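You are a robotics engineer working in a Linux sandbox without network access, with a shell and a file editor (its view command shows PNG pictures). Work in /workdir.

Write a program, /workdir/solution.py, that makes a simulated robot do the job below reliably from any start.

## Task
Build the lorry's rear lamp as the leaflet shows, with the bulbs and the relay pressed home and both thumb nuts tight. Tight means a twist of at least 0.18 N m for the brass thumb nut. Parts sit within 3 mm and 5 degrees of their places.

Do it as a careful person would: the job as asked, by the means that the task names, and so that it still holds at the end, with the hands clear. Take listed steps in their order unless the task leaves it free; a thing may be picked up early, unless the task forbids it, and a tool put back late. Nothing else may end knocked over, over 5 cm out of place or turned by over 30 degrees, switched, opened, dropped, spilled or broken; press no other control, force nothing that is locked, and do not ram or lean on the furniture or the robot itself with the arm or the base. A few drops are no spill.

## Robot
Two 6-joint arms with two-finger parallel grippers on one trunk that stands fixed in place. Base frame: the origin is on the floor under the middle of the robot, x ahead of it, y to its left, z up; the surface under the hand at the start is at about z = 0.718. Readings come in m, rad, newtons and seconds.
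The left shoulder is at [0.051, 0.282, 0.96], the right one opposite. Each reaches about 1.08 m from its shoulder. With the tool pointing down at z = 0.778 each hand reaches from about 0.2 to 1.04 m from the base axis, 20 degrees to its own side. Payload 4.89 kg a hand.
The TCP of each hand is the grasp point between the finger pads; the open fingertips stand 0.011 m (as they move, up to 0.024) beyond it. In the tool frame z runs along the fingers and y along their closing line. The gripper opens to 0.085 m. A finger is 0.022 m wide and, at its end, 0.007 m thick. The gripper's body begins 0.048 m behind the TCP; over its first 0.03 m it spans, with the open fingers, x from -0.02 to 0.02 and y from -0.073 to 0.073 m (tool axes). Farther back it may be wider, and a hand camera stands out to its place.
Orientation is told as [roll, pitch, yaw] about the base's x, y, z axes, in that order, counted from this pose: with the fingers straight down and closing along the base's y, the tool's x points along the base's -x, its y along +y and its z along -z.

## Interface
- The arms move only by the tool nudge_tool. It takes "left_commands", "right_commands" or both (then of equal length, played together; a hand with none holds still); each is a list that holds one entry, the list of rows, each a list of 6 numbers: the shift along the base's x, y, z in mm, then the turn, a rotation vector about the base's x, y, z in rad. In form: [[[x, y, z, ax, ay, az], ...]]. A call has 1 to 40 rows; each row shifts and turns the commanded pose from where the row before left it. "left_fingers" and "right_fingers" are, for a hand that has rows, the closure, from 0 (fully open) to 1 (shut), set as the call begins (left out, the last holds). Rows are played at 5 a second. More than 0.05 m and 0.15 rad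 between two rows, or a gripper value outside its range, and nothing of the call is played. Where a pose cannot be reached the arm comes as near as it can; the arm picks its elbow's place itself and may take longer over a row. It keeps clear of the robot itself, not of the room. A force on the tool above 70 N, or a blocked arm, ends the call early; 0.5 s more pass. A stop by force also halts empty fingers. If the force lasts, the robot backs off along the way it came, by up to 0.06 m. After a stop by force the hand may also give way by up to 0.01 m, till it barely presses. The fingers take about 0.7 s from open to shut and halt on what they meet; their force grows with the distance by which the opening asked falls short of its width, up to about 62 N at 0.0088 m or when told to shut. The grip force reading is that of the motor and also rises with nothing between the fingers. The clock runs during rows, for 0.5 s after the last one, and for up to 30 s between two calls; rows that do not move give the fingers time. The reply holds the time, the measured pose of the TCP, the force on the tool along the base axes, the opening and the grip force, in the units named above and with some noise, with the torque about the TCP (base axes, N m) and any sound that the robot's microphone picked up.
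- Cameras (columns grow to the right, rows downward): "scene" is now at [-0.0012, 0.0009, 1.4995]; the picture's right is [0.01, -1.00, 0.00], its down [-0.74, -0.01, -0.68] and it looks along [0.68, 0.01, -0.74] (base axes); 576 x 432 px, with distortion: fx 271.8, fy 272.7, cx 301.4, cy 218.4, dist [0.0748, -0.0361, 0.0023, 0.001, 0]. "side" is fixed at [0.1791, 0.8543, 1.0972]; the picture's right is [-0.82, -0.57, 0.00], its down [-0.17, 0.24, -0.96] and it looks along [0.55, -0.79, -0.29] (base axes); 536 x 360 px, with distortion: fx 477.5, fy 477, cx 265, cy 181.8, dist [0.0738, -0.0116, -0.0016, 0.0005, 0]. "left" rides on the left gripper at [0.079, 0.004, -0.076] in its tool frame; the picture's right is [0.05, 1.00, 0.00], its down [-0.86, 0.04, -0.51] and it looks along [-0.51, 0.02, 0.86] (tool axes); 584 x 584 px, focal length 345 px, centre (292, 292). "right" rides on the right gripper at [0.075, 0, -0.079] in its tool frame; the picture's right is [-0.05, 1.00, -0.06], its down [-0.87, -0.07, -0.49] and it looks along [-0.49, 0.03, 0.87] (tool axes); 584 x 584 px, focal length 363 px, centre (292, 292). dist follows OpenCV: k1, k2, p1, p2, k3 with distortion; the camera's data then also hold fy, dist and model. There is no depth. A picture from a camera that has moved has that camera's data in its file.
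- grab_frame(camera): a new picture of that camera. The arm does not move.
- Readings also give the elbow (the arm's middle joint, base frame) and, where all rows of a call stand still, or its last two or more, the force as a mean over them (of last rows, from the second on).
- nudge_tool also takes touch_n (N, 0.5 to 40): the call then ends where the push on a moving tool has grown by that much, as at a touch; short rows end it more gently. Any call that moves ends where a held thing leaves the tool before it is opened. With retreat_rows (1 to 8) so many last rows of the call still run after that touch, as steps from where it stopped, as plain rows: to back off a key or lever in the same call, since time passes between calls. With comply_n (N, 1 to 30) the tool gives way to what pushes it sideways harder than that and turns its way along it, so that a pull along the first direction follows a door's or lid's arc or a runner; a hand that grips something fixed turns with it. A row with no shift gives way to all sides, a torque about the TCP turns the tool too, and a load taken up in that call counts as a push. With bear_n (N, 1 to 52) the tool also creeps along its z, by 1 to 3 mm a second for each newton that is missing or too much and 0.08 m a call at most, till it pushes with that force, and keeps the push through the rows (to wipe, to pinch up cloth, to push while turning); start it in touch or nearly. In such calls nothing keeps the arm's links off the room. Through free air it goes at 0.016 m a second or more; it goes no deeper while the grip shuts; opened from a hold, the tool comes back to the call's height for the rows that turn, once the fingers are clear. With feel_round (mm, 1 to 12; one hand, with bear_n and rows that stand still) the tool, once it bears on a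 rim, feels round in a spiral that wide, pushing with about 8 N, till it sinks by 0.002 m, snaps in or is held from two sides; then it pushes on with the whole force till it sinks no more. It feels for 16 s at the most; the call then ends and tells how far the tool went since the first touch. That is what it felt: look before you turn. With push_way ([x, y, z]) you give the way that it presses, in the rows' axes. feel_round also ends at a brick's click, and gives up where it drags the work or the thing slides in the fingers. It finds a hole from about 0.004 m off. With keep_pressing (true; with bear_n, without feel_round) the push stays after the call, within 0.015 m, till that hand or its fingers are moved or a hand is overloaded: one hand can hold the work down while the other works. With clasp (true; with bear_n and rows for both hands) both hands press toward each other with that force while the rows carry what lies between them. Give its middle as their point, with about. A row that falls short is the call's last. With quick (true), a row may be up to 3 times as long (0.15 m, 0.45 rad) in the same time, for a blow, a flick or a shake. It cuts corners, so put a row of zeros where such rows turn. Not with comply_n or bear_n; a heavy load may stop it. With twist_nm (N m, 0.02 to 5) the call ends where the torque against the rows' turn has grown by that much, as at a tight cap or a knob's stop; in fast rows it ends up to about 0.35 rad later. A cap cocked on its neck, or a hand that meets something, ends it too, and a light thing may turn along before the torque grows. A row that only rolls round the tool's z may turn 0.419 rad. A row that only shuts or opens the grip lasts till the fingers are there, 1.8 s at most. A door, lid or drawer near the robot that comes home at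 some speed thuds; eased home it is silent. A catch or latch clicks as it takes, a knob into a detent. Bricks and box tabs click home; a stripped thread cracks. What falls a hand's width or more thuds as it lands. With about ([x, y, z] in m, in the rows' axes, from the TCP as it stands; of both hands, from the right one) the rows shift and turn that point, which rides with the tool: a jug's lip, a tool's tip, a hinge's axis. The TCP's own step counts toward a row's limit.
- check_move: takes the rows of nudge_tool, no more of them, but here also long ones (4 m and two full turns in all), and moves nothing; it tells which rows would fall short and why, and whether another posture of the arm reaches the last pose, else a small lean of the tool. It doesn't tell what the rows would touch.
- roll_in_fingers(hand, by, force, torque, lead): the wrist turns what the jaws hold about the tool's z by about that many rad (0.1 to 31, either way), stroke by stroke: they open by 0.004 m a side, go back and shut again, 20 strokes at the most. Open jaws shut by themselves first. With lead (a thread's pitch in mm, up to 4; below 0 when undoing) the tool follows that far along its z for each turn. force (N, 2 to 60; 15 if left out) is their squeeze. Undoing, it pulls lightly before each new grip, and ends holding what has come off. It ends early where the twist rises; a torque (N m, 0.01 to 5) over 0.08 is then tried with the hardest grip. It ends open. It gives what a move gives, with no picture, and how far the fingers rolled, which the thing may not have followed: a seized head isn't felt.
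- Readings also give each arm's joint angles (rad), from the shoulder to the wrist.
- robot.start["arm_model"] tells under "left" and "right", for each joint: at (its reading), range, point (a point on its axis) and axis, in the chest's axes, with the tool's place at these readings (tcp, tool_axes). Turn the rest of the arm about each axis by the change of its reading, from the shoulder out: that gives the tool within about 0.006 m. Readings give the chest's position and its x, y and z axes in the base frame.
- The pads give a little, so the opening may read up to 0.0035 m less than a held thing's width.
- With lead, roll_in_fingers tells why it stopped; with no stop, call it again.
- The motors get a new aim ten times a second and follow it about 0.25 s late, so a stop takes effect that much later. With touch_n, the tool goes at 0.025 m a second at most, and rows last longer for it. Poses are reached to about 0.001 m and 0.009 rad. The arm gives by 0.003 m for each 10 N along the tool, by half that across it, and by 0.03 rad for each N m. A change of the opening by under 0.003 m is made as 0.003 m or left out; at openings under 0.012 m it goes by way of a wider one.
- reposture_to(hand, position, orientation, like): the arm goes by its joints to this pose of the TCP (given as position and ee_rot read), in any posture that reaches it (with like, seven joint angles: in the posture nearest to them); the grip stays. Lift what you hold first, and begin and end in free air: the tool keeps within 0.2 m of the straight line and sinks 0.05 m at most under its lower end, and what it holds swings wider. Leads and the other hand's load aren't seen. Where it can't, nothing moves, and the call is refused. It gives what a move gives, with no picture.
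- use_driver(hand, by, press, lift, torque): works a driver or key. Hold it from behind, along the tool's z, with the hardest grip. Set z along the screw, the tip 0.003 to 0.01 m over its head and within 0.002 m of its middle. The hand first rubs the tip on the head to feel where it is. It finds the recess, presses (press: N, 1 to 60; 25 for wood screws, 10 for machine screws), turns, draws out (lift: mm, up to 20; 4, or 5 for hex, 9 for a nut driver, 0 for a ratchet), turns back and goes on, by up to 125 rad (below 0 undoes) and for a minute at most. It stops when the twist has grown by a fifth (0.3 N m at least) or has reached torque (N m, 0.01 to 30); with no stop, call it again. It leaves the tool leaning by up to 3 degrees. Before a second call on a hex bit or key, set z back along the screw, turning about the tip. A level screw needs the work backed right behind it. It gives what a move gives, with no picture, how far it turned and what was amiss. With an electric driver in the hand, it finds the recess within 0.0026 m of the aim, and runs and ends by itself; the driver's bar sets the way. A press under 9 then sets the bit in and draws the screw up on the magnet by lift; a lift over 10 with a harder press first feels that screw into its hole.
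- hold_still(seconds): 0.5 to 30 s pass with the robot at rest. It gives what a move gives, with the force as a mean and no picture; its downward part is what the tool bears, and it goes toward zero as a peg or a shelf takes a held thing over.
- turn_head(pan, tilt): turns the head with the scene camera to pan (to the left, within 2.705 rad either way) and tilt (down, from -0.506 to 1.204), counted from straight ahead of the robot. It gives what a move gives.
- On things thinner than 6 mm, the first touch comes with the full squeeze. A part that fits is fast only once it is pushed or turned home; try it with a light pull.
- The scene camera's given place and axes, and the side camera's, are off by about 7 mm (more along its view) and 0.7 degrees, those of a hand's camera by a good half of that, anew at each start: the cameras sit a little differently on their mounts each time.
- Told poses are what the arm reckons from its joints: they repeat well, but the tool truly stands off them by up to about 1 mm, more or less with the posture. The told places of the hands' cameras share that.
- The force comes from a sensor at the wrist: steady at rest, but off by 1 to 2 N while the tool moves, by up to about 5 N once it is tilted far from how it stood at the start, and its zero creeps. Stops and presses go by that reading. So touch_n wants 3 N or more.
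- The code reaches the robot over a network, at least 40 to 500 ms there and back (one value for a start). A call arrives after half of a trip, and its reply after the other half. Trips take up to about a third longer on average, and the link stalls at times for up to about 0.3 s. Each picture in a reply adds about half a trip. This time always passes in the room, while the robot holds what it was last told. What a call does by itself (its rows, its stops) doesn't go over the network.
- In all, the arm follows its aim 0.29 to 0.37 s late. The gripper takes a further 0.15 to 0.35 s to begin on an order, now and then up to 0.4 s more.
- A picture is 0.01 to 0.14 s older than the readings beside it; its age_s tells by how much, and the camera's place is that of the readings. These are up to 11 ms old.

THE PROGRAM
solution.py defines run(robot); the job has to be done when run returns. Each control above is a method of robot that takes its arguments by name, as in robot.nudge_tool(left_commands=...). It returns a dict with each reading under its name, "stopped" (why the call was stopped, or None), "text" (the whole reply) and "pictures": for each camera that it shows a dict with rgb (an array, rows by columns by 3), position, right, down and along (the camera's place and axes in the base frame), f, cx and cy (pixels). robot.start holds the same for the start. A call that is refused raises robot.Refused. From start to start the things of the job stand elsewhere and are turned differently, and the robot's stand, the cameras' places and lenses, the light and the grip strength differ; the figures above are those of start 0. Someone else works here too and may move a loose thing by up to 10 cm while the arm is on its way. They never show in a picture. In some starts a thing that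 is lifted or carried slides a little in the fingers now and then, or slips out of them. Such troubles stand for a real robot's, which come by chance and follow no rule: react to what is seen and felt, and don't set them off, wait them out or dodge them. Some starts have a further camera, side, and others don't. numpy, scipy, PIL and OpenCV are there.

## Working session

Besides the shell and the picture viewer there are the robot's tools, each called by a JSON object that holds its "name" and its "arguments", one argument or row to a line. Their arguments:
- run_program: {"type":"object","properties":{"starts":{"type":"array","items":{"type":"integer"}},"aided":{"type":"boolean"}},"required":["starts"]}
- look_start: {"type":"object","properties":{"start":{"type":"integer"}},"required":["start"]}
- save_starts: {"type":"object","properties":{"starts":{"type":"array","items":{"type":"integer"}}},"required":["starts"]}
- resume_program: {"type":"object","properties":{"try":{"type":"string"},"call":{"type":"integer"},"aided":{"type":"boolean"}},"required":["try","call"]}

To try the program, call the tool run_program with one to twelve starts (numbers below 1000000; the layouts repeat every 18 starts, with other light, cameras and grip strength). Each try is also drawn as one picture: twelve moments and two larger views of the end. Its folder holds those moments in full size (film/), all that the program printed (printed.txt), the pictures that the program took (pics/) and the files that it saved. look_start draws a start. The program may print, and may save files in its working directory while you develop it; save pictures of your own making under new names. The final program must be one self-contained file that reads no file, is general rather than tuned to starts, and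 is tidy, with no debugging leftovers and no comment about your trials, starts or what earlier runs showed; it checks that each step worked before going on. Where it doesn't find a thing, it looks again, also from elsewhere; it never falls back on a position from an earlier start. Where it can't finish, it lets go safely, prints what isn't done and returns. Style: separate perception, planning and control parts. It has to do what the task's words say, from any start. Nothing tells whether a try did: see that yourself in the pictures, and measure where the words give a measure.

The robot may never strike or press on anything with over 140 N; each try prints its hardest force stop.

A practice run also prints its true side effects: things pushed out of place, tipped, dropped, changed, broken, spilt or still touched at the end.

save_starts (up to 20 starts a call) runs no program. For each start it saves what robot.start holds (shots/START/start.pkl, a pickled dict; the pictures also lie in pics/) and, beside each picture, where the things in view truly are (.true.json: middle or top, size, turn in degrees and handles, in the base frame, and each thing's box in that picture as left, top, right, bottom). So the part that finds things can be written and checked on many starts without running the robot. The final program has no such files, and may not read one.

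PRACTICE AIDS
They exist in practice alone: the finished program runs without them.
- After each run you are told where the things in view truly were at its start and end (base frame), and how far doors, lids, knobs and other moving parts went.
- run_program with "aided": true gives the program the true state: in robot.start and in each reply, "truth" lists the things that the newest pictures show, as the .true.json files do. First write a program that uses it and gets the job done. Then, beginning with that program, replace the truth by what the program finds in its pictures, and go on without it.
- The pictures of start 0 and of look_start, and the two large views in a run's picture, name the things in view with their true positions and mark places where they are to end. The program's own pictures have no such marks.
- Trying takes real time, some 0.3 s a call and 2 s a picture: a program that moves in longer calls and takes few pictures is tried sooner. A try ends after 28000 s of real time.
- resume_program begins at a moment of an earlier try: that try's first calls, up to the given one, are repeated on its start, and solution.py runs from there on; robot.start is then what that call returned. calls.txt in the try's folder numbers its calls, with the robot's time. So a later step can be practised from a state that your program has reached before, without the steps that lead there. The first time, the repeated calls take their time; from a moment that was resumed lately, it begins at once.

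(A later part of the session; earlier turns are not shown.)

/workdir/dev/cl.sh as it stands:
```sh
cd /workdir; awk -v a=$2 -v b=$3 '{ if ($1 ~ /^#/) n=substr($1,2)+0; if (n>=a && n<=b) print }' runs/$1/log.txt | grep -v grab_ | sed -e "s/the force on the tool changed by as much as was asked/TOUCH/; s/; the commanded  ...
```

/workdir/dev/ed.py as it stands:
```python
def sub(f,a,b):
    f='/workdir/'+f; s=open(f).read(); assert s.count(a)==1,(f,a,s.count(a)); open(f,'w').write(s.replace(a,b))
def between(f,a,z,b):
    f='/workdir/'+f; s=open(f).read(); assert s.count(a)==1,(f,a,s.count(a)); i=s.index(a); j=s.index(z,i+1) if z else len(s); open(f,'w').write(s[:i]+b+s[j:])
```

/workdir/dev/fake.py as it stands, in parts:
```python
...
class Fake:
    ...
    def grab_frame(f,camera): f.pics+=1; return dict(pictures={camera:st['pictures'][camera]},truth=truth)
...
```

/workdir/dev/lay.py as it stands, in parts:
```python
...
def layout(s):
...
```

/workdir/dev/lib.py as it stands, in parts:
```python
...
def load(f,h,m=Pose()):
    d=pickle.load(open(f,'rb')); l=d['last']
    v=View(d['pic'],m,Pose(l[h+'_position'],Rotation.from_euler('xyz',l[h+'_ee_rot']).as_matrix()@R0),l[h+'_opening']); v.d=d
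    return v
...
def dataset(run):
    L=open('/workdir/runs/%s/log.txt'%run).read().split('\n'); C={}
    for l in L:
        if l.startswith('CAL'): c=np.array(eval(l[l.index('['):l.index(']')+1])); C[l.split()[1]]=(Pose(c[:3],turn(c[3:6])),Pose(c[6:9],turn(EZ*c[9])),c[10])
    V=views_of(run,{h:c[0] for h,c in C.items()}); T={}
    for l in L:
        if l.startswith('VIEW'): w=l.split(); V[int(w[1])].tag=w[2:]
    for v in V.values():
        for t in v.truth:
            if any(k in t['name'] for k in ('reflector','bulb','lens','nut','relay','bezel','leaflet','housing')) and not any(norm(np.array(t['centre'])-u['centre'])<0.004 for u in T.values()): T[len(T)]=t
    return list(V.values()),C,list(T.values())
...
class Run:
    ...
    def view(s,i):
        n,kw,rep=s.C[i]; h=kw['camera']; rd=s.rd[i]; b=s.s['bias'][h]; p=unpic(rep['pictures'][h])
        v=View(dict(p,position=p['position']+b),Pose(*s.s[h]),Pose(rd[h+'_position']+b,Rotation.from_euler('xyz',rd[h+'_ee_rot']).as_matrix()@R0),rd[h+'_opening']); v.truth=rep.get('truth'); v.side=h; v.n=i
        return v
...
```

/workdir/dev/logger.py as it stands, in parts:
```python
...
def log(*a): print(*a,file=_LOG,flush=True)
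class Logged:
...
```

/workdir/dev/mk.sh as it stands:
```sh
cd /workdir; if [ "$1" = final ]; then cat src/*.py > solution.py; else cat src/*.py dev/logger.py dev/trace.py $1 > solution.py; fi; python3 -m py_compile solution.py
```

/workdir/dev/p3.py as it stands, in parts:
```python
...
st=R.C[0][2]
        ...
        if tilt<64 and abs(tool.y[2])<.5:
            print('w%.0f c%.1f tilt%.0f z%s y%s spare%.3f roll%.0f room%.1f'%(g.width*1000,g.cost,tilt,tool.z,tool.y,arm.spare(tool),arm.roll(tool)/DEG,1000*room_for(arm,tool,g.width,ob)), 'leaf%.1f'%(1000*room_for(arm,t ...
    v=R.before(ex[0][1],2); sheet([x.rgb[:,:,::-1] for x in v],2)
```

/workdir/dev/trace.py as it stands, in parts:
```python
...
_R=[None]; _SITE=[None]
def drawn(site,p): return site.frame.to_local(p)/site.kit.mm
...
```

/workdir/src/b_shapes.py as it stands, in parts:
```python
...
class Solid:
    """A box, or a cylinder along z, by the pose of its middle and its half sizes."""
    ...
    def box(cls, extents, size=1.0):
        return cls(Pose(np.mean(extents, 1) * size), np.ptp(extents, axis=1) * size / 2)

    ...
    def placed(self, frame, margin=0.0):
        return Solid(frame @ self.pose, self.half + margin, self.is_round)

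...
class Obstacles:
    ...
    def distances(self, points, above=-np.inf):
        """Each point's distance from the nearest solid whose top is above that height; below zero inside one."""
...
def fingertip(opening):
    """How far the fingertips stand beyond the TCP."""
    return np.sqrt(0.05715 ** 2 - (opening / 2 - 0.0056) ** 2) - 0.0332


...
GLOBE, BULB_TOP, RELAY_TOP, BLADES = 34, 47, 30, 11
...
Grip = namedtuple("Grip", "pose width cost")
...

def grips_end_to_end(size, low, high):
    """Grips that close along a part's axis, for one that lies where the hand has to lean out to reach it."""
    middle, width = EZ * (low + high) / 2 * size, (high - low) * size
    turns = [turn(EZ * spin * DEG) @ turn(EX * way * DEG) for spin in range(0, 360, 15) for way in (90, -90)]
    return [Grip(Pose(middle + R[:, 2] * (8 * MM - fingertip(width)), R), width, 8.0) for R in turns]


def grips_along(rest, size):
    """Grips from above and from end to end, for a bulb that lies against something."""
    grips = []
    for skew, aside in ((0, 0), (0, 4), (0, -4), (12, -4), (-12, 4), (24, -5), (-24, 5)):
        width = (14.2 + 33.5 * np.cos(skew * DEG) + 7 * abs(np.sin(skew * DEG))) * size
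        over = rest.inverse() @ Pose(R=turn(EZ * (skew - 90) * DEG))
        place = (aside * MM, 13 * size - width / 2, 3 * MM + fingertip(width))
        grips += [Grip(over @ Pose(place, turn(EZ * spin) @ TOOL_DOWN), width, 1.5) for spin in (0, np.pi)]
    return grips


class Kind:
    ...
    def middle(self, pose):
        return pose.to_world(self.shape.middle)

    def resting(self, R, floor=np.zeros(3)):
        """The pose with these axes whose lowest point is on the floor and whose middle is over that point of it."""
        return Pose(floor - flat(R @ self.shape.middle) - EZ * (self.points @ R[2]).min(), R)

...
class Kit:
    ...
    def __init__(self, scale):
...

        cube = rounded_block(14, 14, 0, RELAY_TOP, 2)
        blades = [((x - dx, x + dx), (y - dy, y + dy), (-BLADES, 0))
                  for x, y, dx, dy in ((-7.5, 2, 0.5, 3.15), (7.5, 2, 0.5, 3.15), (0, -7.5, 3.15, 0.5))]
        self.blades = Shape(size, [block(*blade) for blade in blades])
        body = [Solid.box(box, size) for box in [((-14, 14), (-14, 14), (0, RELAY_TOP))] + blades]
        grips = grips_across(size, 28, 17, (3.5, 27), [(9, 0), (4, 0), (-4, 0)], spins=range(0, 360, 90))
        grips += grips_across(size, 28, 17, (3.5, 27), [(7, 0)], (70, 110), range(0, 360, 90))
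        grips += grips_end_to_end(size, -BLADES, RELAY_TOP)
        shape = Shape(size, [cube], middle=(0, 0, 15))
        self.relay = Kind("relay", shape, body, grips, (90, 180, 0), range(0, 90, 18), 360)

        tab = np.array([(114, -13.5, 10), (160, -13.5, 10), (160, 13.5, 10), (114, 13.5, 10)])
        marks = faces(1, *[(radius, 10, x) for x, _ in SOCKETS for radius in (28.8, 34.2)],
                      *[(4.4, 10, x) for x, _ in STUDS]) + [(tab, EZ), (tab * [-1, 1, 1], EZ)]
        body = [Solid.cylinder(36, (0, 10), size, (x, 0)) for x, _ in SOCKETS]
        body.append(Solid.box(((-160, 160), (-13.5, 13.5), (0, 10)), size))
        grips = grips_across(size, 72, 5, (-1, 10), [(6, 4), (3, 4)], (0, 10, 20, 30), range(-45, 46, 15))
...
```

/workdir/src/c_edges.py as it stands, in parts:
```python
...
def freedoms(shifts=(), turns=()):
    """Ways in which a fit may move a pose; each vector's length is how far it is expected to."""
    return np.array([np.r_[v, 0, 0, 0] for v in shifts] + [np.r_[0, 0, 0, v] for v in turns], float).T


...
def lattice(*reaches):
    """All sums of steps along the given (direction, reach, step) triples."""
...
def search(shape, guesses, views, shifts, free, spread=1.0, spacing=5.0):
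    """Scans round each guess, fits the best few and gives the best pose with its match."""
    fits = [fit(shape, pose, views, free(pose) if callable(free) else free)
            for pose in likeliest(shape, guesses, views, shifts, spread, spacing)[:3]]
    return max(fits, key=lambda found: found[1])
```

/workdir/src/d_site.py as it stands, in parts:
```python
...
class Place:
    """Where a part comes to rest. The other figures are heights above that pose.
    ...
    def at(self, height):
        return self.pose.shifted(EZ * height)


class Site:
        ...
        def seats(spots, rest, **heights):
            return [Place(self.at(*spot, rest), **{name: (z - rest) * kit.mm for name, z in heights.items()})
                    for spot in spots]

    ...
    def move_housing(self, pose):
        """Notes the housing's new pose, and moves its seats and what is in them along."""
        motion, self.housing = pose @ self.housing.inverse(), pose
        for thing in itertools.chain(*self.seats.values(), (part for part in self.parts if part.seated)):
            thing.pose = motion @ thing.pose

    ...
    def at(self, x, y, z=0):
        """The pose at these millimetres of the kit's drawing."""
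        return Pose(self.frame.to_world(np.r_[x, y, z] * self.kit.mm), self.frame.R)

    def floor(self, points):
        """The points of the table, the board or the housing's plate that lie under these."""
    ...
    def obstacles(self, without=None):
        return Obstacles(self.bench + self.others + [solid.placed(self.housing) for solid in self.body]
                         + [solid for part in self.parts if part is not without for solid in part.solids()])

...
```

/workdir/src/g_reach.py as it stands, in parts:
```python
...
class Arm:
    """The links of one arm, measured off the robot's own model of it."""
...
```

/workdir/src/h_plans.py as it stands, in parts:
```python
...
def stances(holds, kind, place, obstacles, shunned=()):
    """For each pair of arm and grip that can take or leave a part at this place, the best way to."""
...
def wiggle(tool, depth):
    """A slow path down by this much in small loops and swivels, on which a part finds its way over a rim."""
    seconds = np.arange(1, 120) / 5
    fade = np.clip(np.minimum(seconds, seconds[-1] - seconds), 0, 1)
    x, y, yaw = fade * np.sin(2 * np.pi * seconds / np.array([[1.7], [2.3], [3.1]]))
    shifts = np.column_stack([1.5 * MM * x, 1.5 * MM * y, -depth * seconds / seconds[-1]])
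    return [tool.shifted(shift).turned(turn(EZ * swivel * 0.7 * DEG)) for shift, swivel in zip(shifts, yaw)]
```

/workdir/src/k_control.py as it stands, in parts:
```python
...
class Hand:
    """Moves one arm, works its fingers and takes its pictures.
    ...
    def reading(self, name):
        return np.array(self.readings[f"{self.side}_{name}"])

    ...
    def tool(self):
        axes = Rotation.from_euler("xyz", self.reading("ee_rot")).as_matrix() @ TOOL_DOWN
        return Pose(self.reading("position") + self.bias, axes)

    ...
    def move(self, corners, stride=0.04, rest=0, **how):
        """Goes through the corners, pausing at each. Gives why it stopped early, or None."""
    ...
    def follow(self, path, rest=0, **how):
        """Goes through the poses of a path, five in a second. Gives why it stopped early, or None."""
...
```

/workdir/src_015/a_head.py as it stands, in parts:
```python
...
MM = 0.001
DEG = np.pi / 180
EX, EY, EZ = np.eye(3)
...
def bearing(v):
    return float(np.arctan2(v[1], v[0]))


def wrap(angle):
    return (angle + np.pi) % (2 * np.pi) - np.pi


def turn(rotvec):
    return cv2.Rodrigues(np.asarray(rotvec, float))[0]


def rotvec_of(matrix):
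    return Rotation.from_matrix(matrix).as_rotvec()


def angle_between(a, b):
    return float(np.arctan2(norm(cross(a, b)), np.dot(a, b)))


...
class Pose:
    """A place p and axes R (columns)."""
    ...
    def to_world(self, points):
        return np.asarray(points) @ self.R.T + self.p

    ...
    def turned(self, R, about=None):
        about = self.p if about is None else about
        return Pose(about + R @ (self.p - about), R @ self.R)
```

View /workdir/pics/m.png

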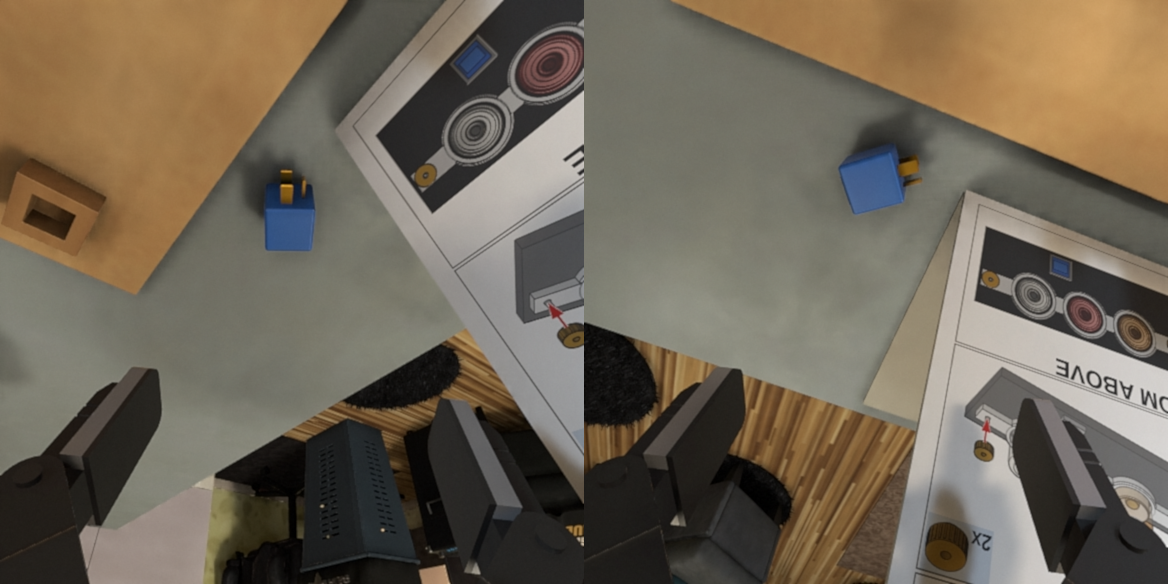

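```bash
cd /workdir; cat dev/t12.py dev/lay.py dev/ed.py
```

```text
exec(open('/workdir/dev/lay.py').read().split("if __name__")[0])
exec(open('/workdir/src/z_job.py').read())
import time
def synth(s):
    rng=np.random.default_rng(s)
    site,T=layout(s%18); kit=site.kit; mm=kit.mm; st=pickle.load(open(f'/workdir/shots/{s%18}/start.pkl','rb'))
    arms=[Arm(st['arm_model'][h],Pose(st['chest position'],np.array(st['chest axes']).T)) for h in('left','right')]
    site.leaflet=Solid.box(((-215, 215), (-10, 310), (-200, 5)), MM).placed(site.at(0,0.225/mm,-24)@Pose(R=turn(EX*60*DEG))); site.cloth=[Solid.box(((530,680),(-50,100),(-24,20)),mm).placed(site.frame)]
    D={'reflector':(-290,20,290),'bulb':(-250,24,240),'lens':(270,20,240),'thumb nut':(300,140,210),'relay':(340,140,190)}
    for p in site.parts:
        k=p.kind
        if k is kit.bezel: p.pose=site.at(rng.uniform(-25,25),rng.uniform(143,168),-5)@Pose(R=turn(EZ*rng.uniform(-12,12)*DEG)); continue
        ob=site.obstacles()
        while True:
            x,y,r=D[k.name]; d=heading(rng.uniform(0,6.3))*r*rng.random()**.5
            P=k.resting(turn(EZ*rng.uniform(0,6.3))@turn(EY*k.tilts[0]*DEG)@turn(EZ*rng.integers(4)*np.pi/2),site.floor(site.at(x+d[0],y+d[1]).p))
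            pts=P.to_world(k.points); fl=site.floor(pts)[:,2]
            if np.ptp(fl)>1e-4 or fl[0]>site.frame.p[2]-.005: continue
            mid=(pts[:,None]+pts[None]).reshape(-1,3)/2
            if ob.distances(mid,above=fl[0]+MM).min()>0.003 and P.p[0]<1.08: break
        p.pose=P
    return site,arms
if __name__=='__main__':
  for s in range(int(sys.argv[1]),int(sys.argv[2])):
    site,arms=synth(s); out=[]
    for name,kind,colour,seat in leaflet_steps(site):
        p=max([q for q in site.parts if q.kind is kind and not q.seated and colour in (None,q.colour)],key=lambda q:elbow_room(site,q))
        o=kind.name[:3]+str(drawn(site,p.middle)[:2].round())+'x%.2f'%p.middle[0]; worst=0
        for k in range(5):
            pl=plan_transfer(arms,site,p,seat)
            if not pl: o+=' NONE'; worst=99; break
            o+=' %s%.1f'%('LR'[arms.index(pl.arm)],pl.cost); p.pose=pl.place.pose; worst=max(worst,pl.cost)
            if pl.place is seat: break
        p.pose=seat.at(seat.home); p.seated=True
        if worst>14 or k>2: out.append(o)
    print(s,' | '.join(out),flush=True)
exec(open('/workdir/dev/lib.py').read())
import json
def layout(s):
    seen={}
    for c in ['scene','side','left','right']:
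        try: d=json.load(open(f'/workdir/shots/{s}/pics/000_{c}.true.json'))
        except: continue
        for t in d['things']: seen[(t['name'],tuple(t['centre']))]=t
    T=list(seen.values()); h=[t for t in T if 'housing' in t['name']][0]; sc=h['size'][0]/0.33
    S=Pose(np.r_[h['centre'][:2],h['foot_top_z'][0]+0.015*sc],turn(EZ*h['yaw']*DEG))
    return Site(S,Kit(sc)),T
if __name__=='__main__':
  for s in range(18):
    site,T=layout(s); out=[]
    for t in sorted(T,key=lambda t:t['name'].split()[-1]):
        n=t['name'].split()[-1]
        if n in('housing','board'): continue
        out.append('%s(%d,%d%s)'%(n[:3],*drawn(site,t['centre'])[:2],' t%d'%t['tilt'] if t.get('tilt') not in (0,80,81,90,None) else ''))
    print(s,site.frame.p[:2],' '.join(out))
def sub(f,a,b):
    f='/workdir/'+f; s=open(f).read(); assert s.count(a)==1,(f,a,s.count(a)); open(f,'w').write(s.replace(a,b))
def between(f,a,z,b):
    f='/workdir/'+f; s=open(f).read(); assert s.count(a)==1,(f,a,s.count(a)); i=s.index(a); j=s.index(z,i+1) if z else len(s); open(f,'w').write(s[:i]+b+s[j:])
```

```bash
cd /workdir; cp -r src src_019; cat > dev/t13.py <<'EOF'
exec(open('/workdir/dev/lay.py').read().split("if __name__")[0])
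import time
# part lying near the leaflet / far out: share of places with a pick
name=sys.argv[1]; N=int(sys.argv[2]); bad=[]; tight=0
for s in range(N):
    rng=np.random.default_rng(s)
    site,T=layout(s%18); kit=site.kit; mm=kit.mm; st=pickle.load(open(f'/workdir/shots/{s%18}/start.pkl','rb'))
    arms=[Arm(st['arm_model'][h],Pose(st['chest position'],np.array(st['chest axes']).T)) for h in('left','right')]
    site.leaflet=Solid.box(((-215, 215), (-10, 310), (-200, 5)), MM).placed(site.at(0,0.225/mm,-5)@Pose(R=turn(EX*60*DEG)))
    k=getattr(kit,name); p=[p for p in site.parts if p.kind is k][0]; ob=site.obstacles()
    while True:
        x,y=rng.uniform(100,330)*(-1 if name in('bulb','reflector') else 1),rng.uniform(150,310)
        P=k.resting(turn(EZ*rng.uniform(0,6.3))@turn(EY*k.tilts[0]*DEG)@turn(EZ*rng.integers(4)*np.pi/2),site.floor(site.at(x,y).p))
        pts=P.to_world(k.points); fl=site.floor(pts)[:,2]
        if np.ptp(fl)>1e-4: continue
        mid=(pts[:,None]+pts[None]).reshape(-1,3)/2
        if ob.distances(mid,above=fl[0]+MM).min()>0.003 and P.p[0]<1.08: break
    p.pose=P
    picks=stances(list(itertools.product(arms,k.grips)),k,Place(P),ob)
    c=min((s_.cost+g.cost for (a,g),s_ in picks.items()),default=999)
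    if c>900: bad.append('%s x%.2f'%(drawn(site,p.middle)[:2].round(),p.middle[0]))
    elif c>25: tight+=1
print(name,len(bad),'none',tight,'tight of',N,bad)
EOF
python3 dev/t13.py relay 150
python3 - <<'EOF'
exec(open('/workdir/dev/ed.py').read())
between('src/b_shapes.py','def grips_end_to_end','def grips_along','''def grips_aslant(size, width, height, slants):
    """Grips whose closing line slants toward a part's axis, for one that lies where no square grip has room."""
    turns = [turn(EZ * side * DEG) @ turn(EX * way * slant * DEG) @ turn(EY * lean * DEG)
             for side, way, slant, lean in itertools.product(range(0, 360, 90), (1, -1), slants, range(45, 136, 15))]
    return [Grip(Pose(EZ * height * size + R[:, 2] * (depth * MM - fingertip(width * size)), R), width * size, cost)
            for R in turns for depth, cost in ((8, 8.0), (0, 10.0))]


''')
sub('src/b_shapes.py','''        grips += grips_end_to_end(size, -BLADES, RELAY_TOP)
''','''        grips += grips_aslant(size, RELAY_TOP + BLADES, (RELAY_TOP - BLADES) / 2, [90])
        grips += grips_aslant(size, 39, RELAY_TOP / 2, [35, 145])
''')
EOF
python3 dev/t13.py relay 150; python3 dev/p3.py | grep -E '^w3[0-9]' | grep -v 'spare-' | grep -v 'room-'
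```

```text
relay 8 none 2 tight of 150 ['[258. 306.] x1.07', '[268. 261.] x1.05', '[242. 242.] x1.01', '[259. 310.] x1.01', '[259. 298.] x0.99', '[268. 294.] x0.98', '[286. 290.] x1.08', '[241. 241.] x0.96']
relay 3 none 0 tight of 150 ['[258. 306.] x1.07', '[242. 242.] x1.01', '[286. 290.] x1.08']
w38 c10.0 tilt0 z[-0. -0. -1.] y[ 1.   -0.01 -0.  ] spare0.034 roll92 room3.6 leaf3.6
w38 c8.0 tilt15 z[ 0.    0.26 -0.97] y[ 1.   -0.01 -0.  ] spare0.044 roll87 room3.2 leaf5.7
w38 c10.0 tilt15 z[ 0.    0.26 -0.97] y[ 1.   -0.01 -0.  ] spare0.044 roll87 room10.0 leaf10.0
w38 c8.0 tilt30 z[ 0.01  0.5  -0.87] y[ 1.   -0.01 -0.  ] spare0.048 roll82 room1.3 leaf15.1
w38 c10.0 tilt30 z[ 0.01  0.5  -0.87] y[ 1.   -0.01 -0.  ] spare0.049 roll82 room8.3 leaf19.5
w38 c8.0 tilt45 z[ 0.01  0.71 -0.71] y[ 1.   -0.01 -0.  ] spare0.047 roll75 room0.3 leaf15.6
w38 c10.0 tilt45 z[ 0.01  0.71 -0.71] y[ 1.   -0.01 -0.  ] spare0.047 roll75 room6.0 leaf21.2
w38 c8.0 tilt45 z[ 0.01  0.71 -0.71] y[-1.    0.01  0.  ] spare0.047 roll-105 room0.3 leaf15.6
w38 c10.0 tilt45 z[ 0.01  0.71 -0.71] y[-1.    0.01  0.  ] spare0.047 roll-105 room6.0 leaf21.2
w38 c8.0 tilt30 z[ 0.01  0.5  -0.87] y[-1.    0.01  0.  ] spare0.048 roll-98 room1.3 leaf15.5
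w38 c10.0 tilt30 z[ 0.01  0.5  -0.87] y[-1.    0.01  0.  ] spare0.049 roll-98 room8.3 leaf19.5
w38 c8.0 tilt15 z[ 0.    0.26 -0.97] y[-1.    0.01  0.  ] spare0.044 roll-93 room3.2 leaf9.3
w38 c10.0 tilt15 z[ 0.    0.26 -0.97] y[-1.    0.01  0.  ] spare0.044 roll-93 room10.9 leaf13.6
w38 c10.0 tilt0 z[-0. -0. -1.] y[-1.    0.01  0.  ] spare0.034 roll-88 room3.4 leaf3.4
```

```bash
cd /workdir; (python3 dev/t13.py bulb 150; python3 dev/t13.py nut 150) & (python3 dev/t13.py reflector 150; python3 dev/t13.py lens 150); wait; python3 dev/lay.py | cut -c1-330
```

```text
reflector 2 none 0 tight of 150 ['[-259.  298.] x1.05', '[-247.  309.] x1.06']
bulb 8 none 7 tight of 150 ['[-258.  306.] x1.05', '[-250.  288.] x0.99', '[-242.  242.] x1.04', '[-317.  286.] x1.05', '[-320.  267.] x1.07', '[-237.  277.] x1.03', '[-281.  276.] x1.07', '[-269.  310.] x1.06']
lens 0 none 1 tight of 150 []
nut 0 none 0 tight of 150 []
0 [0.74 0.01] bez(0,156) bul(-281,26) bul(-294,218) bul(-316,-172) len(246,-51) len(415,57 t10) len(116,-224) nut(-49,-140) nut(280,74) ref(-454,-117) ref(-215,-109 t15) ref(-255,135) rel(437,194) sho(602,12)
1 [ 0.7  -0.12] bez(-14,167) bul(30,-138) bul(-435,71) bul(-443,40) len(309,-11) len(354,237 t9) len(127,-218) nut(428,31) nut(495,100) ref(-437,-209) ref(-297,14) ref(-305,250) rel(196,138)
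2 [ 0.78 -0.06] bez(-9,151) bul(-207,81) bul(-332,103) bul(-199,26) len(367,88) len(333,-4) len(241,-124 t9) nut(188,167) nut(282,251) ref(-442,24) ref(-148,-130) ref(-299,169) rel(198,52)
3 [ 0.69 -0.11] bez(-15,160) bul(-128,-130) bul(-297,217 t99) bul(-211,-42) len(275,65) len(367,-82) len(91,-274) nut(170,111) nut(210,190) ref(-442,0) ref(-320,113) ref(-450,125) rel(349,228) sho(572,12)
4 [0.78 0.04] bez(-20,147) bul(-445,-83) bul(-211,17) bul(-208,-46) len(237,-61) len(404,55 t13) len(82,-165) nut(323,280) nut(228,54) ref(-307,68) ref(-467,102) ref(-394,211 t15) rel(411,139)
5 [ 0.75 -0.01] bez(3,166) bul(-239,-79) bul(-200,79) bul(-350,12) len(342,87) len(330,-81) len(212,-114 t11) nut(322,254) nut(366,185) ref(-376,-117 t12) ref(-251,164) ref(-468,-14) rel(425,175)
6 [0.66 0.15] bez(-6,147) bul(-249,254) bul(-287,-135) bul(-363,-2) len(266,-4) len(322,287) len(363,-17) nut(257,128) nut(297,65) ref(-83,-264) ref(-432,196) ref(-199,167) rel(416,194) sho(599,12)
7 [ 0.69 -0.  ] bez(12,157) bul(-311,99) bul(-191,-36) bul(-419,178) len(399,-50 t15) len(408,103 t12) len(220,-76) nut(399,289) nut(178,169) ref(-430,-41) ref(-193,-170) ref(-452,50) rel(260,245) sho(577,15)
8 [ 0.74 -0.13] bez(0,156) bul(-459,45) bul(-313,-111 t98) bul(-51,-116) len(402,-227) len(218,-79) len(383,49) nut(384,202) nut(226,96) ref(-340,57) ref(-291,178) ref(-254,-82) rel(275,112) sho(599,14)
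9 [0.69 0.09] bez(-17,168) bul(-250,84) bul(-449,23) bul(-228,141) len(212,22) len(376,36) len(228,-93) nut(336,341) nut(212,148) ref(-351,-41) ref(-177,-109 t14) ref(-350,144) rel(310,175) sho(576,14)
10 [ 0.72 -0.01] bez(1,144) bul(-302,120) bul(-366,9) bul(-257,185) len(207,131) len(336,-50) len(168,-125 t9) nut(369,84) nut(317,303) ref(-442,96) ref(-283,-69) ref(-387,167) rel(192,45) sho(579,11)
11 [ 0.79 -0.06] bez(17,170) bul(-447,38) bul(-451,-33) bul(-207,76) len(379,32) len(336,224 t11) len(178,-144) nut(261,159) nut(308,72) ref(-189,-160) ref(-320,26) ref(-295,243) rel(372,111) sho(609,13)
12 [ 0.71 -0.03] bez(15,168) bul(-260,-84) bul(-129,-117) bul(-194,85) len(204,-176) len(431,152) len(360,-83) nut(304,110) nut(277,154) ref(-468,4) ref(-331,-19) ref(-263,127) rel(200,118)
13 [ 0.74 -0.02] bez(18,151) bul(-412,20) bul(-225,-134) bul(-336,107) len(265,101) len(319,-70) len(237,-21) nut(378,205) nut(282,250) ref(-328,-58) ref(-456,179) ref(-264,209 t20) rel(441,87)
14 [ 0.76 -0.  ] bez(-27,168) bul(-305,-1) bul(-292,74) bul(-410,-107) len(214,-180) len(271,64) len(373,-46) nut(72,-142) nut(290,188) ref(-329,183) ref(-389,253) ref(-214,177) rel(387,157) sho(589,13)
15 [ 0.73 -0.01] bez(21,160) bul(-316,-112) bul(-193,63) bul(-27,-130) len(386,-50) len(330,52) len(251,-116 t12) nut(391,136) nut(194,165) ref(-370,42) ref(-291,75) ref(-332,131) rel(374,185) sho(580,9)
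16 [ 0.79 -0.02] bez(17,148) bul(-196,143) bul(-418,99) bul(-333,-100 t103) len(372,-65) len(267,-64) len(313,60) nut(374,108) nut(232,71) ref(-401,200 t15) ref(-3,-198) ref(-175,-201) rel(270,191) sho(583,10)
17 [0.7  0.11] bez(0,156) bul(-195,-105 t97) bul(-365,35) bul(-443,31) len(365,-45) len(450,163) len(237,13) nut(200,113) nut(390,257) ref(-319,-90) ref(-452,231) ref(-432,-127) rel(307,244)
```

```bash
cd /workdir; sed -n 288,302p runs/019_start200/calls.txt | cut -c1-260; ls runs/021_start200 runs/022_start200; cat runs/022_start200/printed.txt | cut -c1-400 | head -30; cat runs/022_start200/solution.py | head -40
```

```text
288 458.6 s nudge_tool
289 459.5 s nudge_tool
290 465.9 s nudge_tool
291 467.0 s nudge_tool
292 468.0 s nudge_tool
293 469.0 s nudge_tool
294 470.0 s nudge_tool
295 471.9 s nudge_tool
296 485.1 s nudge_tool
297 487.3 s nudge_tool
298 504.5 s nudge_tool
299 505.6 s nudge_tool
300 507.4 s nudge_tool
301 513.9 s nudge_tool
302 517.5 s nudge_tool
runs/021_start200:
calls.txt
film
film.png
pics
printed.txt
solution.py

runs/022_start200:
calls.txt
film
film.png
pics
printed.txt
solution.py
{'position': [0.7864, -0.1393, 0.7966], 'ee_rot': [-0.001, -0.611, -0.265], 'wrist_force': [0.4, -0.2, -0.4], 'wrist_torque': [0.06, 0.0, -0.01], 'opening': 0.0248, 'gripper_force': 29.9} stopped in row 7 (left hand): the force on the tool changed by as much as was asked; the commanded pose now lies on the row's line, as far along as the tool got None time: 471.9
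left_position: [0.7864, -0.1393, 0.7966]
left_ee_rot: [-0.001, -0.611, -0.265]
left_wrist_force: [0.4, -0.2, -0.4]
left_wrist_torque: [0.06, 0.0, -0.01]
left_opening: 0.0248
left_gripper_force: 29.9
left_joint angles: [0.552, 1.073, 0.0, 1.105, 2.7
[('flector', [0.804, -0.063, 0.749], 0), ('flector', [0.8, -0.142, 0.749], 0), ('flector', [0.807, 0.017, 0.749], 0), ('mp bulb', [0.804, -0.063, 0.76], 0), ('mp bulb', [0.808, 0.016, 0.76], 0), ('mp bulb', [0.801, -0.143, 0.775], 2), ('housing', [0.78, -0.062, 0.742], 0)]
def run(robot):
    s = robot.start
    print({k[5:]: s[k] for k in s if k.startswith("left") and "joint" not in k and "elbow" not in k}, s.get("stopped"), s.get("heard"), s["text"][:260])
    print([(t["name"][-7:], t["centre"], t["tilt"]) for t in robot.grab_frame(camera="left")["truth"] if "bulb" in t["name"] or "housing" in t["name"] or "refl" in t["name"]])
```

```bash
cd /workdir; awk 'NR>1{d=$2-p; if($1>=395 && $1<=450) printf "%s:%.0f%s ",$1,d,substr($4,1,1)} {p=$2}' runs/019_start205/calls.txt; echo; cat > dev/fr.py <<'EOF'
import re,glob,sys
# for each lower with feel_round: kind, z drop during each feel_round and lateral move
import numpy as np
out={}
for f in sorted(glob.glob('/workdir/runs/01[3-8]_*/log.txt')+glob.glob('/workdir/runs/020_*/log.txt')):
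    L=open(f).read().split('\n'); kind=None; seq=[]
    for l in L:
        if l.startswith('===='): kind=l.split()[2]
        m=re.search(r' p\[([^\]]*)\]',l)
        if m: seq.append(('feel_round' in l,np.array(m.group(1).split(),float)))
        if l.startswith('LOWER'):
            end=np.array(re.search(r'\[([^\]]*)\]',l).group(1).split(),float); goal=seq[-1][1]-end
            idx=[i for i,(fr,p) in enumerate(seq) if fr]
            out.setdefault(kind,[0,[]])[0]+=1
            if idx: out[kind][1].append('%d>%s%s'%(round((seq[idx[0]-1][1]-goal)[2]),'(%.1f,%d)'%(np.hypot(*end[:2]),round(end[2])),'*' if len(idx)>1 else ''))
            seq=[]
for k,(n,v) in out.items(): print(k,n,len(v),' '.join(v))
EOF
python3 dev/fr.py
```

```text
395:1n 396:13n 397:1n 398:1n 399:2n 400:1n 401:2n 402:0g 403:3n 404:0g 405:4n 406:0g 407:3n 408:0g 409:6n 410:1n 411:1n 412:1n 413:0g 414:2n 415:1n 416:1n 417:1n 418:2n 419:1n 420:7n 421:1n 422:2n 423:1n 424:2n 425:1n 426:2n 427:0g 428:3n 429:0g 430:3n 431:1n 432:1n 433:1n 434:1n 435:2n 436:1n 437:69r 438:1n 439:70r 440:1n 441:1n 442:1n 443:13r 444:2n 445:0g 446:3n 447:0g 448:3n 449:0g 450:3n 
reflector 135 8 17>(1.0,1) 19>(0.5,1) 17>(2.3,-2) 11>(3.5,-1) 18>(1.6,1) 19>(1.5,1) 17>(1.5,0) 18>(0.9,1)
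bulb 160 23 13>(0.4,0) 13>(0.6,3) 12>(1.8,-3) 15>(1.3,-1) 13>(0.8,3) 14>(1.6,1) 16>(1.7,1)* 6>(2.5,2) 14>(0.8,1) 10>(0.8,4) 13>(1.4,0) 16>(0.9,1) 13>(0.4,2) 14>(1.5,1) 13>(1.6,-1) 13>(1.1,-1) 11>(1.8,3) 14>(0.9,0) 14>(2.1,1) 14>(0.7,0) 13>(0.7,2) 15>(2.2,2) 14>(0.7,0)
lens 120 6 38>(7.6,36)* 24>(4.7,-1) 28>(3.4,3) 24>(0.9,0) 26>(2.6,2) 28>(2.2,4)
bezel 38 27 14>(3.3,-1)* 34>(1.1,0)* 12>(3.8,-1)* 14>(0.5,5) 36>(3.6,19)* 12>(1.3,0) 38>(1.2,10)* 39>(0.4,7)* 12>(2.2,0) 14>(1.2,-1)* 16>(1.4,-1) 14>(1.9,9)* 14>(1.7,-2)* 7>(0.9,-1) 14>(3.0,6)* 38>(0.9,-1)* 12>(0.7,-1) 24>(2.7,11)* 15>(0.7,-1) 32>(0.5,6)* 21>(2.7,8)* 36>(1.3,-1)* 5>(1.9,-2) 45>(0.7,3)* 12>(2.1,1) 33>(2.0,28)* 12>(0.9,-2)
thumb 78 6 17>(0.7,0)* 6>(1.2,1) 5>(0.8,0) 5>(0.5,-1) 6>(0.8,1) 7>(0.5,1)
relay 85 14 6>(2.0,1) 2>(1.2,2) 3>(1.2,2) 3>(3.2,-1) 4>(1.4,1)* 2>(0.7,1) 8>(2.0,6)* 2>(1.5,2) 2>(1.7,1) 2>(1.6,-2) 3>(0.8,2) 4>(1.8,1)* 2>(1.6,1) 5>(2.9,1)
```

```bash
cd /workdir; awk 'NR>1{d=$2-p; if($1>=370 && $1<=402) printf "%s:%.0f%s ",$1,d,substr($4,1,1)} {p=$2}' runs/019_start205/calls.txt; echo; for r in 020_start205 017_start91 ; do n=$(grep "STEP bezel" runs/$r/log.txt | grep -o '#[0-9]*' | tr -d '#'); sh dev/cl.sh $r $((n+12)) $((n+36)) 170; done; ls runs | grep -E '^01[5-7]' | tr '\n' ' '
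```

```text
370:1n 371:2n 372:0g 373:2n 374:0g 375:2n 376:0g 377:3n 378:0g 379:9n 380:1n 381:0g 382:2n 383:2n 384:1n 385:3n 386:1n 387:1n 388:1n 389:9n 390:9n 391:8n 392:2n 393:1n 394:12n 395:1n 396:13n 397:1n 398:1n 399:2n 400:1n 401:2n 402:0g 
INHAND #399 at[ 0.1 24.7 77.7] t0 err[ 0.7 -0. -0. ] T0
#400 {touch_n: 5} 2rows r t674 p[717.8 -5.7 819.4] r[ -0.1 0. -62.5] F[ 0.3 0.3 -1.6] T[-0.05 0.03 0. ] op70.3 g26
#401 {touch_n: 5} 1rows r t675 p[717.6 -5.8 817.3] r[ -0.1 0. -62.5] F[ 0.8 0.8 -1.6] T[-0.13 0.11 0. ] op70.3 g26
#402 {touch_n: 10} 40rows r t684 p[716.4 -4.9 813.1] r[ -0.1 -0.1 -62.7] F[ 0.3 1. -1.9] T[-0.14 0.05 0.01] op70.3 g27
#403 {touch_n: 10} 40rows r t692 p[717.9 -5.4 809.5] r[ -0.2 -0.2 -62. ] F[ 0.2 0.6 -1.9] T[-0.09 0.01 -0.01] op70.3 g27
#404 {touch_n: 10} 39rows r t701 p[716.8 -4.4 805.5] r[ -0.3 0.3 -62.3] F[ 0.4 0.2 -1.5] T[-0.03 0.03 0.01] op70.3 g27
#405 {touch_n: 5} 7rows r t703 p[716.8 -4.5 786.9] r[ -0.3 0.3 -62.4] F[ 0.5 0.5 -1.2] T[-0.06 0.07 0. ] op70.3 g27
#406 {touch_n: 10} 40rows r t712 p[716. -4.1 782.5] r[ 0. -0.2 -62.5] F[ 3.6 -1.1 -1. ] T[0.02 0.12 0.16] op70.3 g27
#407 {touch_n: 10} 40rows r t721 p[717.3 -4.1 778.7] r[ -0.1 0.1 -61.6] F[ 0.3 0.1 -1.7] T[-0.02 0.06 0.02] op70.3 g26
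#408 {touch_n: 10} 39rows r t729 p[716. -4.2 775.6] r[ -0.3 -0.1 -62. ] F[-0.7 -3.1 -0.6] T[-0.02 0.04 0.27] op70.3 g26
#409 {touch_n: 5} 8rows r t730 p[716.1 -4. 771.9] r[ -0.3 -0.2 -61.8] F[ 0.2 -0.2 0.7] T[-0.11 0.1 0.31] op70.3 g26 @ 3 : TOUCH
#410 {bear_n: 8, feel_round: 4} 2rows r t742 p[717.8 -6.8 758.4] r[ 0.1 1.6 -60.2] F[1. 0.7 0.6] T[-0.04 0.16 -0.02] op70.1 g22 {[0.0017, -0.0028, -0.0134]} @ 2 : it sank
#411 {touch_n: 5} 3rows r t744 p[717.7 -6.7 758.4] r[ 0.1 1.6 -60.2] F[1.2 1.4 0.3] T[-0.18 0.15 0. ] op70.1 g22 @ 3 : TOUCH
LOWER #411 [ 0.3 -0.9 -1.6]
#412 1rows r t744 p[717.8 -6.9 759.8] r[ 0.1 1.6 -60.1] F[ 0.4 0.5 -1.7] T[-0.08 0.06 -0.02] op70.1 g23
#413 {f: 0.0} 2rows r t746 p[717.7 -6.9 759.9] r[ 0.1 1.6 -60.1] F[ 0.3 0.2 -0.5] T[-0.02 0.05 -0.01] op85.2 g0
#414 1rows r t747 p[717.7 -6.9 759.9] r[ 0.1 1.6 -60.1] F[ 0.4 0.1 -0.7] T[-0.01 0.07 -0.02] op85.2 g0
#415 5rows r t749 p[717.7 -6.7 800. ] r[ 0.2 1.6 -60.1] F[ 0.4 0.7 -0.5] T[-0.09 0.06 -0.01] op85.2 g0
#417 {quick: True, f: 0.0} 9rows r t752 p[699.1 16.3 931.6] r[-0.1 0.1 0.1] F[ 0.8 0. -0.4] T[ 0.03 0.11 -0.01] op85.2 g0
HOUSING #418 [0.9 0.5] -0.46 s0.68 [ 0.9 -0.4]
SEEN #418 bezel at[ 1. 24.5 9. ] t0 err[ 0.5 -0.9 -0.8] T0 s0.45 [-0.2  0.2 -0.1]
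==== STEP thumb nut  #418 t752
#419 {quick: True, f: 0.0} 14rows r t756 p[ 965.3 -391. 850.5] r[ 0. -20. -29.9] F[ 0.5 -0.5 -0.3] T[0.08 0.06 0.04] op85.2 g0
#421 {quick: True, f: 0.0} 9rows r t758 p[ 984.8 -358.8 832.6] r[-4.9 -6.2 40.3] F[ 0.7 0. -0.5] T[0.04 0.09 0.01] op85.2 g0
EXAMINE #422 thumb nut at[400.8 289.3 -16.5] t0 err[ 0.7 -0.6 0.1] T0 s0.64
PLAN thumb nut R c1.0 tilt12/12 w26 op42/42 seat
#423 {quick: True, f: 0.51} 8rows r t764 p[ 960.3 -404.5 774.5] r[ 0.1 -12. -10.5] F[ 0.8 -0.1 -0.2] T[0.03 0.11 0. ] op42.0 g0
#12 {quick: True, f: 0.0} 9rows r t18 p[706. -98. 925.8] r[-0.2 -0.1 79.9] F[ 0.8 -0.3 0.5] T[0.06 0.09 0.01] op85.3 g0
#14 {quick: True, f: 0.0} 8rows r t20 p[ 669.8 -102.8 906.3] r[ 0.2 0.2 150. ] F[-0.9 0. 1. ] T[ 0. -0.14 0.01] op85.3 g0
#16 {quick: True, f: 0.0} 11rows r t23 p[754.7 -82.4 892.2] r[ 0.1 15.2 40.1] F[-0.1 -0.3 -0.1] T[0.04 0. 0.03] op85.3 g0
#18 {quick: True, f: 0.0} 11rows r t26 p[ 699.7 -156.9 905.5] r[ 0. 0.1 -70.1] F[-0.2 0.1 0.2] T[-0.03 -0.02 0.01] op85.3 g0
#20 {quick: True, f: 0.0} 10rows r t29 p[ 594.5 -160. 993. ] r[ 0.1 15.2 0. ] F[ 0.9 -0.1 -0.2] T[-0.01 0.13 0.03] op85.3 g0
#22 {quick: True, f: 0.0} 5rows r t31 p[ 662.2 -339. 992.2] r[ 0.2 15.2 -0.1] F[0.3 0.1 0.2] T[-0.02 0.03 0.02] op85.3 g0
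#24 {quick: True, f: 0.0} 7rows r t33 p[ 819.3 -324. 998. ] r[1.2 7.1 0.1] F[ 0.1 -0.2 0.2] T[0.03 0.01 0.02] op85.3 g0
CAL #25 right [ 703.47 -114.68  742.56] -83.63659280614723 0.9334032502935473
#26 {quick: True, f: 0.0} 8rows r t42 p[ 864.5 -173.8 936.8] r[2.7 7.4 0.8] F[-0.5 0.7 0.2] T[-0.1 -0.08 0.04] op85.3 g0
#28 {quick: True, f: 0.0} 9rows r t44 p[ 595.7 -197.8 931. ] r[-0.1 14.9 -0.2] F[-0.1 0. 0.1] T[-0.03 -0.02 0.03] op85.3 g0
#30 {quick: True, f: 0.0} 5rows r t46 p[ 634.2 -381.8 931.3] r[ 0. 15. -0.2] F[-0.4 0.4 0. ] T[-0.07 -0.04 0.03] op85.3 g0
#32 {quick: True, f: 0.0} 5rows r t48 p[ 669.8 -537.1 931.4] r[ 0. 15. -0.2] F[ 0.5 0.3 -0.3] T[-0.07 0.09 0.03] op85.3 g0
#34 {quick: True, f: 0.0} 5rows r t50 p[ 856.2 -515.8 930.6] r[-0.1 15. 0.3] F[-0.1 -0.5 0.3] T[ 0.03 -0.04 0.02] op85.3 g0
#36 {quick: True, f: 0.0} 5rows r t51 p[ 828.1 -349.7 930.9] r[-0.1 14.9 -0.2] F[ 0.6 0.3 -0.4] T[-0.05 0.08 0.04] op85.3 g0
015_start66 015_start67 015_start68 015_start70 015_start71 015_start72 015_start76 015_start78 015_start79 015_start80 015_start81 015_start87 016_start100 016_start101 016_start103 016_start104 016_start106 016_start107 016_start91 016_start92 016_start93 016_start95 016_start96 016_start99 017_start100 017_start101 017_start103 017_start104 017_start106 017_start107 017_start91 017_start92 017_start93 017_start95 017_start96 017_start99 
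```

```bash
cd /workdir; cat > dev/bz1.py <<'EOF'
exec(open('/workdir/dev/lib.py').read())
import re
for a in sys.argv[1:]:
    L=open('/workdir/runs/%s/log.txt'%a).read().split('\n')
    i0=[i for i,l in enumerate(L) if l.startswith('==== STEP bezel')]
    if not i0: continue
    ih=[l for l in L[i0[0]:] if l.startswith('INHAND')]
    if not ih: continue
    n=int(ih[0].split()[1][1:]); lo=[l for l in L[i0[0]:] if l.startswith('LOWER')][0]; n1=int(lo.split()[1][1:])
    R=Run(a); site=R.site; kit=R.kit
    for w,m,k in R.K:
        if w=='housing' and k['pose'] and m<n: site.move_housing(Pose(*k['pose']))
    v=R.view(n); seat=site.seats[kit.bezel][0]
    at=np.array(re.search(r'at\[([^\]]*)\]',ih[0]).group(1).split(),float)
    G=seat.at((at[2]-9)*kit.mm)
    P,s=search(kit.bezel.shape,[G.turned(turn(EZ*y*DEG)) for y in np.arange(-4,4.1,.7)],[v],lattice((EX,.003,.001),(EY,.003,.001)),freedoms([.003*EX,.003*EY,.001*EZ],[.05*EZ,0.03*v.tool.y]))
    rv=rotvec_of(P.R@G.R.T)/DEG
    h=v.side; yaw=lambda i:R.rd[i][h+'_ee_rot'][2]/DEG
    fr=[i for i in range(n,n1+1) if 'feel_round' in R.C[i][1]]
    goalz=R.rd[n1][h+'_position'][2]*1000-float(lo.rstrip(' ]').split()[-1].lstrip('['))
    print(a[:3],a[9:],h[0],'spin%.0f'%(wrap(2*(bearing(v.tool.y)-bearing(G.y)))/2/DEG),'tilt%.0f'%(angle_between(v.tool.z,-EZ)/DEG),'inhand',(G.R.T@(P.p-G.p)*1000).round(1),'yaw%.2f pitch%.2f s%.2f'%(rv[2],rv@v.tool.y,s),'dyaw%.1f'%(yaw(n1)-yaw(n)),'stuck',[round(R.rd[i-1][h+'_position'][2]*1000-goalz) for i in fr],lo[lo.index('['):],flush=True)
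EOF
python3 dev/bz1.py $(ls runs | grep -E '^01[345]_') 020_start205 2>&1 | cut -c1-150
```

```text
013 55 r spin30 tilt0 inhand [-0.6 -0.3 -0.4] yaw0.09 pitch0.27 s0.42 dyaw1.7 stuck [14, 6] [-2.1  2.5 -0.6]
013 56 r spin-30 tilt20 inhand [-0.2  0.3  0. ] yaw-0.06 pitch-0.05 s0.00 dyaw-3.5 stuck [34, 25] [ 0.7  0.8 -0.3]
013 57 r spin-30 tilt1 inhand [ 0.4 -1.1  0. ] yaw0.24 pitch-0.06 s0.42 dyaw-1.6 stuck [12, 9] [ 3.   2.3 -1.3]
013 58 l spin30 tilt10 inhand [-0.9 -0.9 -0.4] yaw-0.14 pitch-0.05 s0.44 dyaw-2.8 stuck [14] [0.5 0.2 4.9]
013 59 r spin-30 tilt20 inhand [-1.  -0.  -0.4] yaw0.46 pitch-0.29 s0.36 dyaw-3.0 stuck [36, 27] [ 1.8  3.1 19.4]
013 60 l spin0 tilt0 inhand [-0.1 -0.6 -0.2] yaw0.02 pitch-0.26 s0.45 dyaw0.2 stuck [12] [-0.2  1.3  0.5]
013 61 r spin-30 tilt0 inhand [ 1.  -0.2 -0.5] yaw0.15 pitch-0.79 s0.38 dyaw-2.5 stuck [38, 22] [-1.1 -0.4 10.5]
013 62 r spin-30 tilt0 inhand [ 0.1  0.8 -0.6] yaw-0.12 pitch0.19 s0.45 dyaw-3.6 stuck [39, 19] [-0.3  0.2  7.3]
013 63 l spin30 tilt1 inhand [-0.2 -0.2 -0.3] yaw-0.16 pitch-0.65 s0.39 dyaw0.1 stuck [] [-1.2  1.5  1. ]
013 64 l spin30 tilt10 inhand [-0.1 -1.  -0.2] yaw0.09 pitch-0.09 s0.42 dyaw0.3 stuck [] [-1.5  2.   0.9]
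013 65 r spin-16 tilt20 inhand [ 1.4 -1.2 -0.6] yaw-1.19 pitch0.55 s0.35 dyaw3.7 stuck [12] [ 0.1  2.2 -0.1]
Traceback (most recent call last):
  File "/workdir/dev/bz1.py", line 4, in <module>
    L=open('/workdir/runs/%s/log.txt'%a).read().split('\n')
      ~~~~^^^^^^^^^^^^^^^^^^^^^^^^^^^^^^
FileNotFoundError: [Errno 2] No such file or directory: '/workdir/runs/014_start0/log.txt'
```

```bash
cd /workdir; grep -E '^(398|399|400) ' runs/020_start205/calls.txt; cat > dev/probe_base.py <<'EOF'

def _truth(hand,tag,names=('bezel','housing')):
    T=_R[0].grab_frame(camera=hand.side)['truth']
    o=[]
    for t in T:
        if any(n in t['name'] for n in names): o.append('%s%s y%s t%s z%s'%(t['name'].split()[-1][:3],[round(1000*x) for x in t['centre']],t['yaw'],t['tilt'],[round(1000*x) for x in t['foot_top_z']]))
    log('T',tag,(hand.tool.p*1000).round(1),'F',hand.force,'M',hand.reading('wrist_torque'),' '.join(o))
EOF
cat dev/probe_base.py > dev/e30.py; cat >> dev/e30.py <<'EOF'
def run(robot):
    _R[0]=r=Logged(robot)
    st=dict(robot.start); log(st.keys())
    st['pictures']={'right':r.grab_frame(camera='right')['pictures']['right']}
    import pickle
    hand=Hand(r,'right',st)
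    _truth(hand,'start',('bezel','housing','lens'))
    z0=0.760
    def to(h): return Pose(np.r_[hand.aim.p[:2],z0+h*MM],hand.aim.R)
    hand.move([to(56)],0.003,touch_n=5)
    hand.follow(wiggle(hand.aim,0.01),touch_n=10); _truth(hand,'w1',('bezel','housing','lens'))
    for h in (42,38,34,30,28):
        hand.move([to(h)],0.003,touch_n=5); _truth(hand,h)
    path=wiggle(hand.aim,0.01)
    for i in range(0,119,12):
        hand.follow(path[i:i+12],touch_n=10); _truth(hand,'w2')
    for h in (15,12,9,6,3,0):
        s=hand.move([to(h)],0.003,touch_n=5); _truth(hand,h)
        if s: break
EOF
sh dev/mk.sh dev/e30.py; grep -c arm_model dev/e*.py | grep -v ':0'
```

```text
398 672.4 s nudge_tool
399 672.5 s grab_frame
400 673.7 s nudge_tool
```

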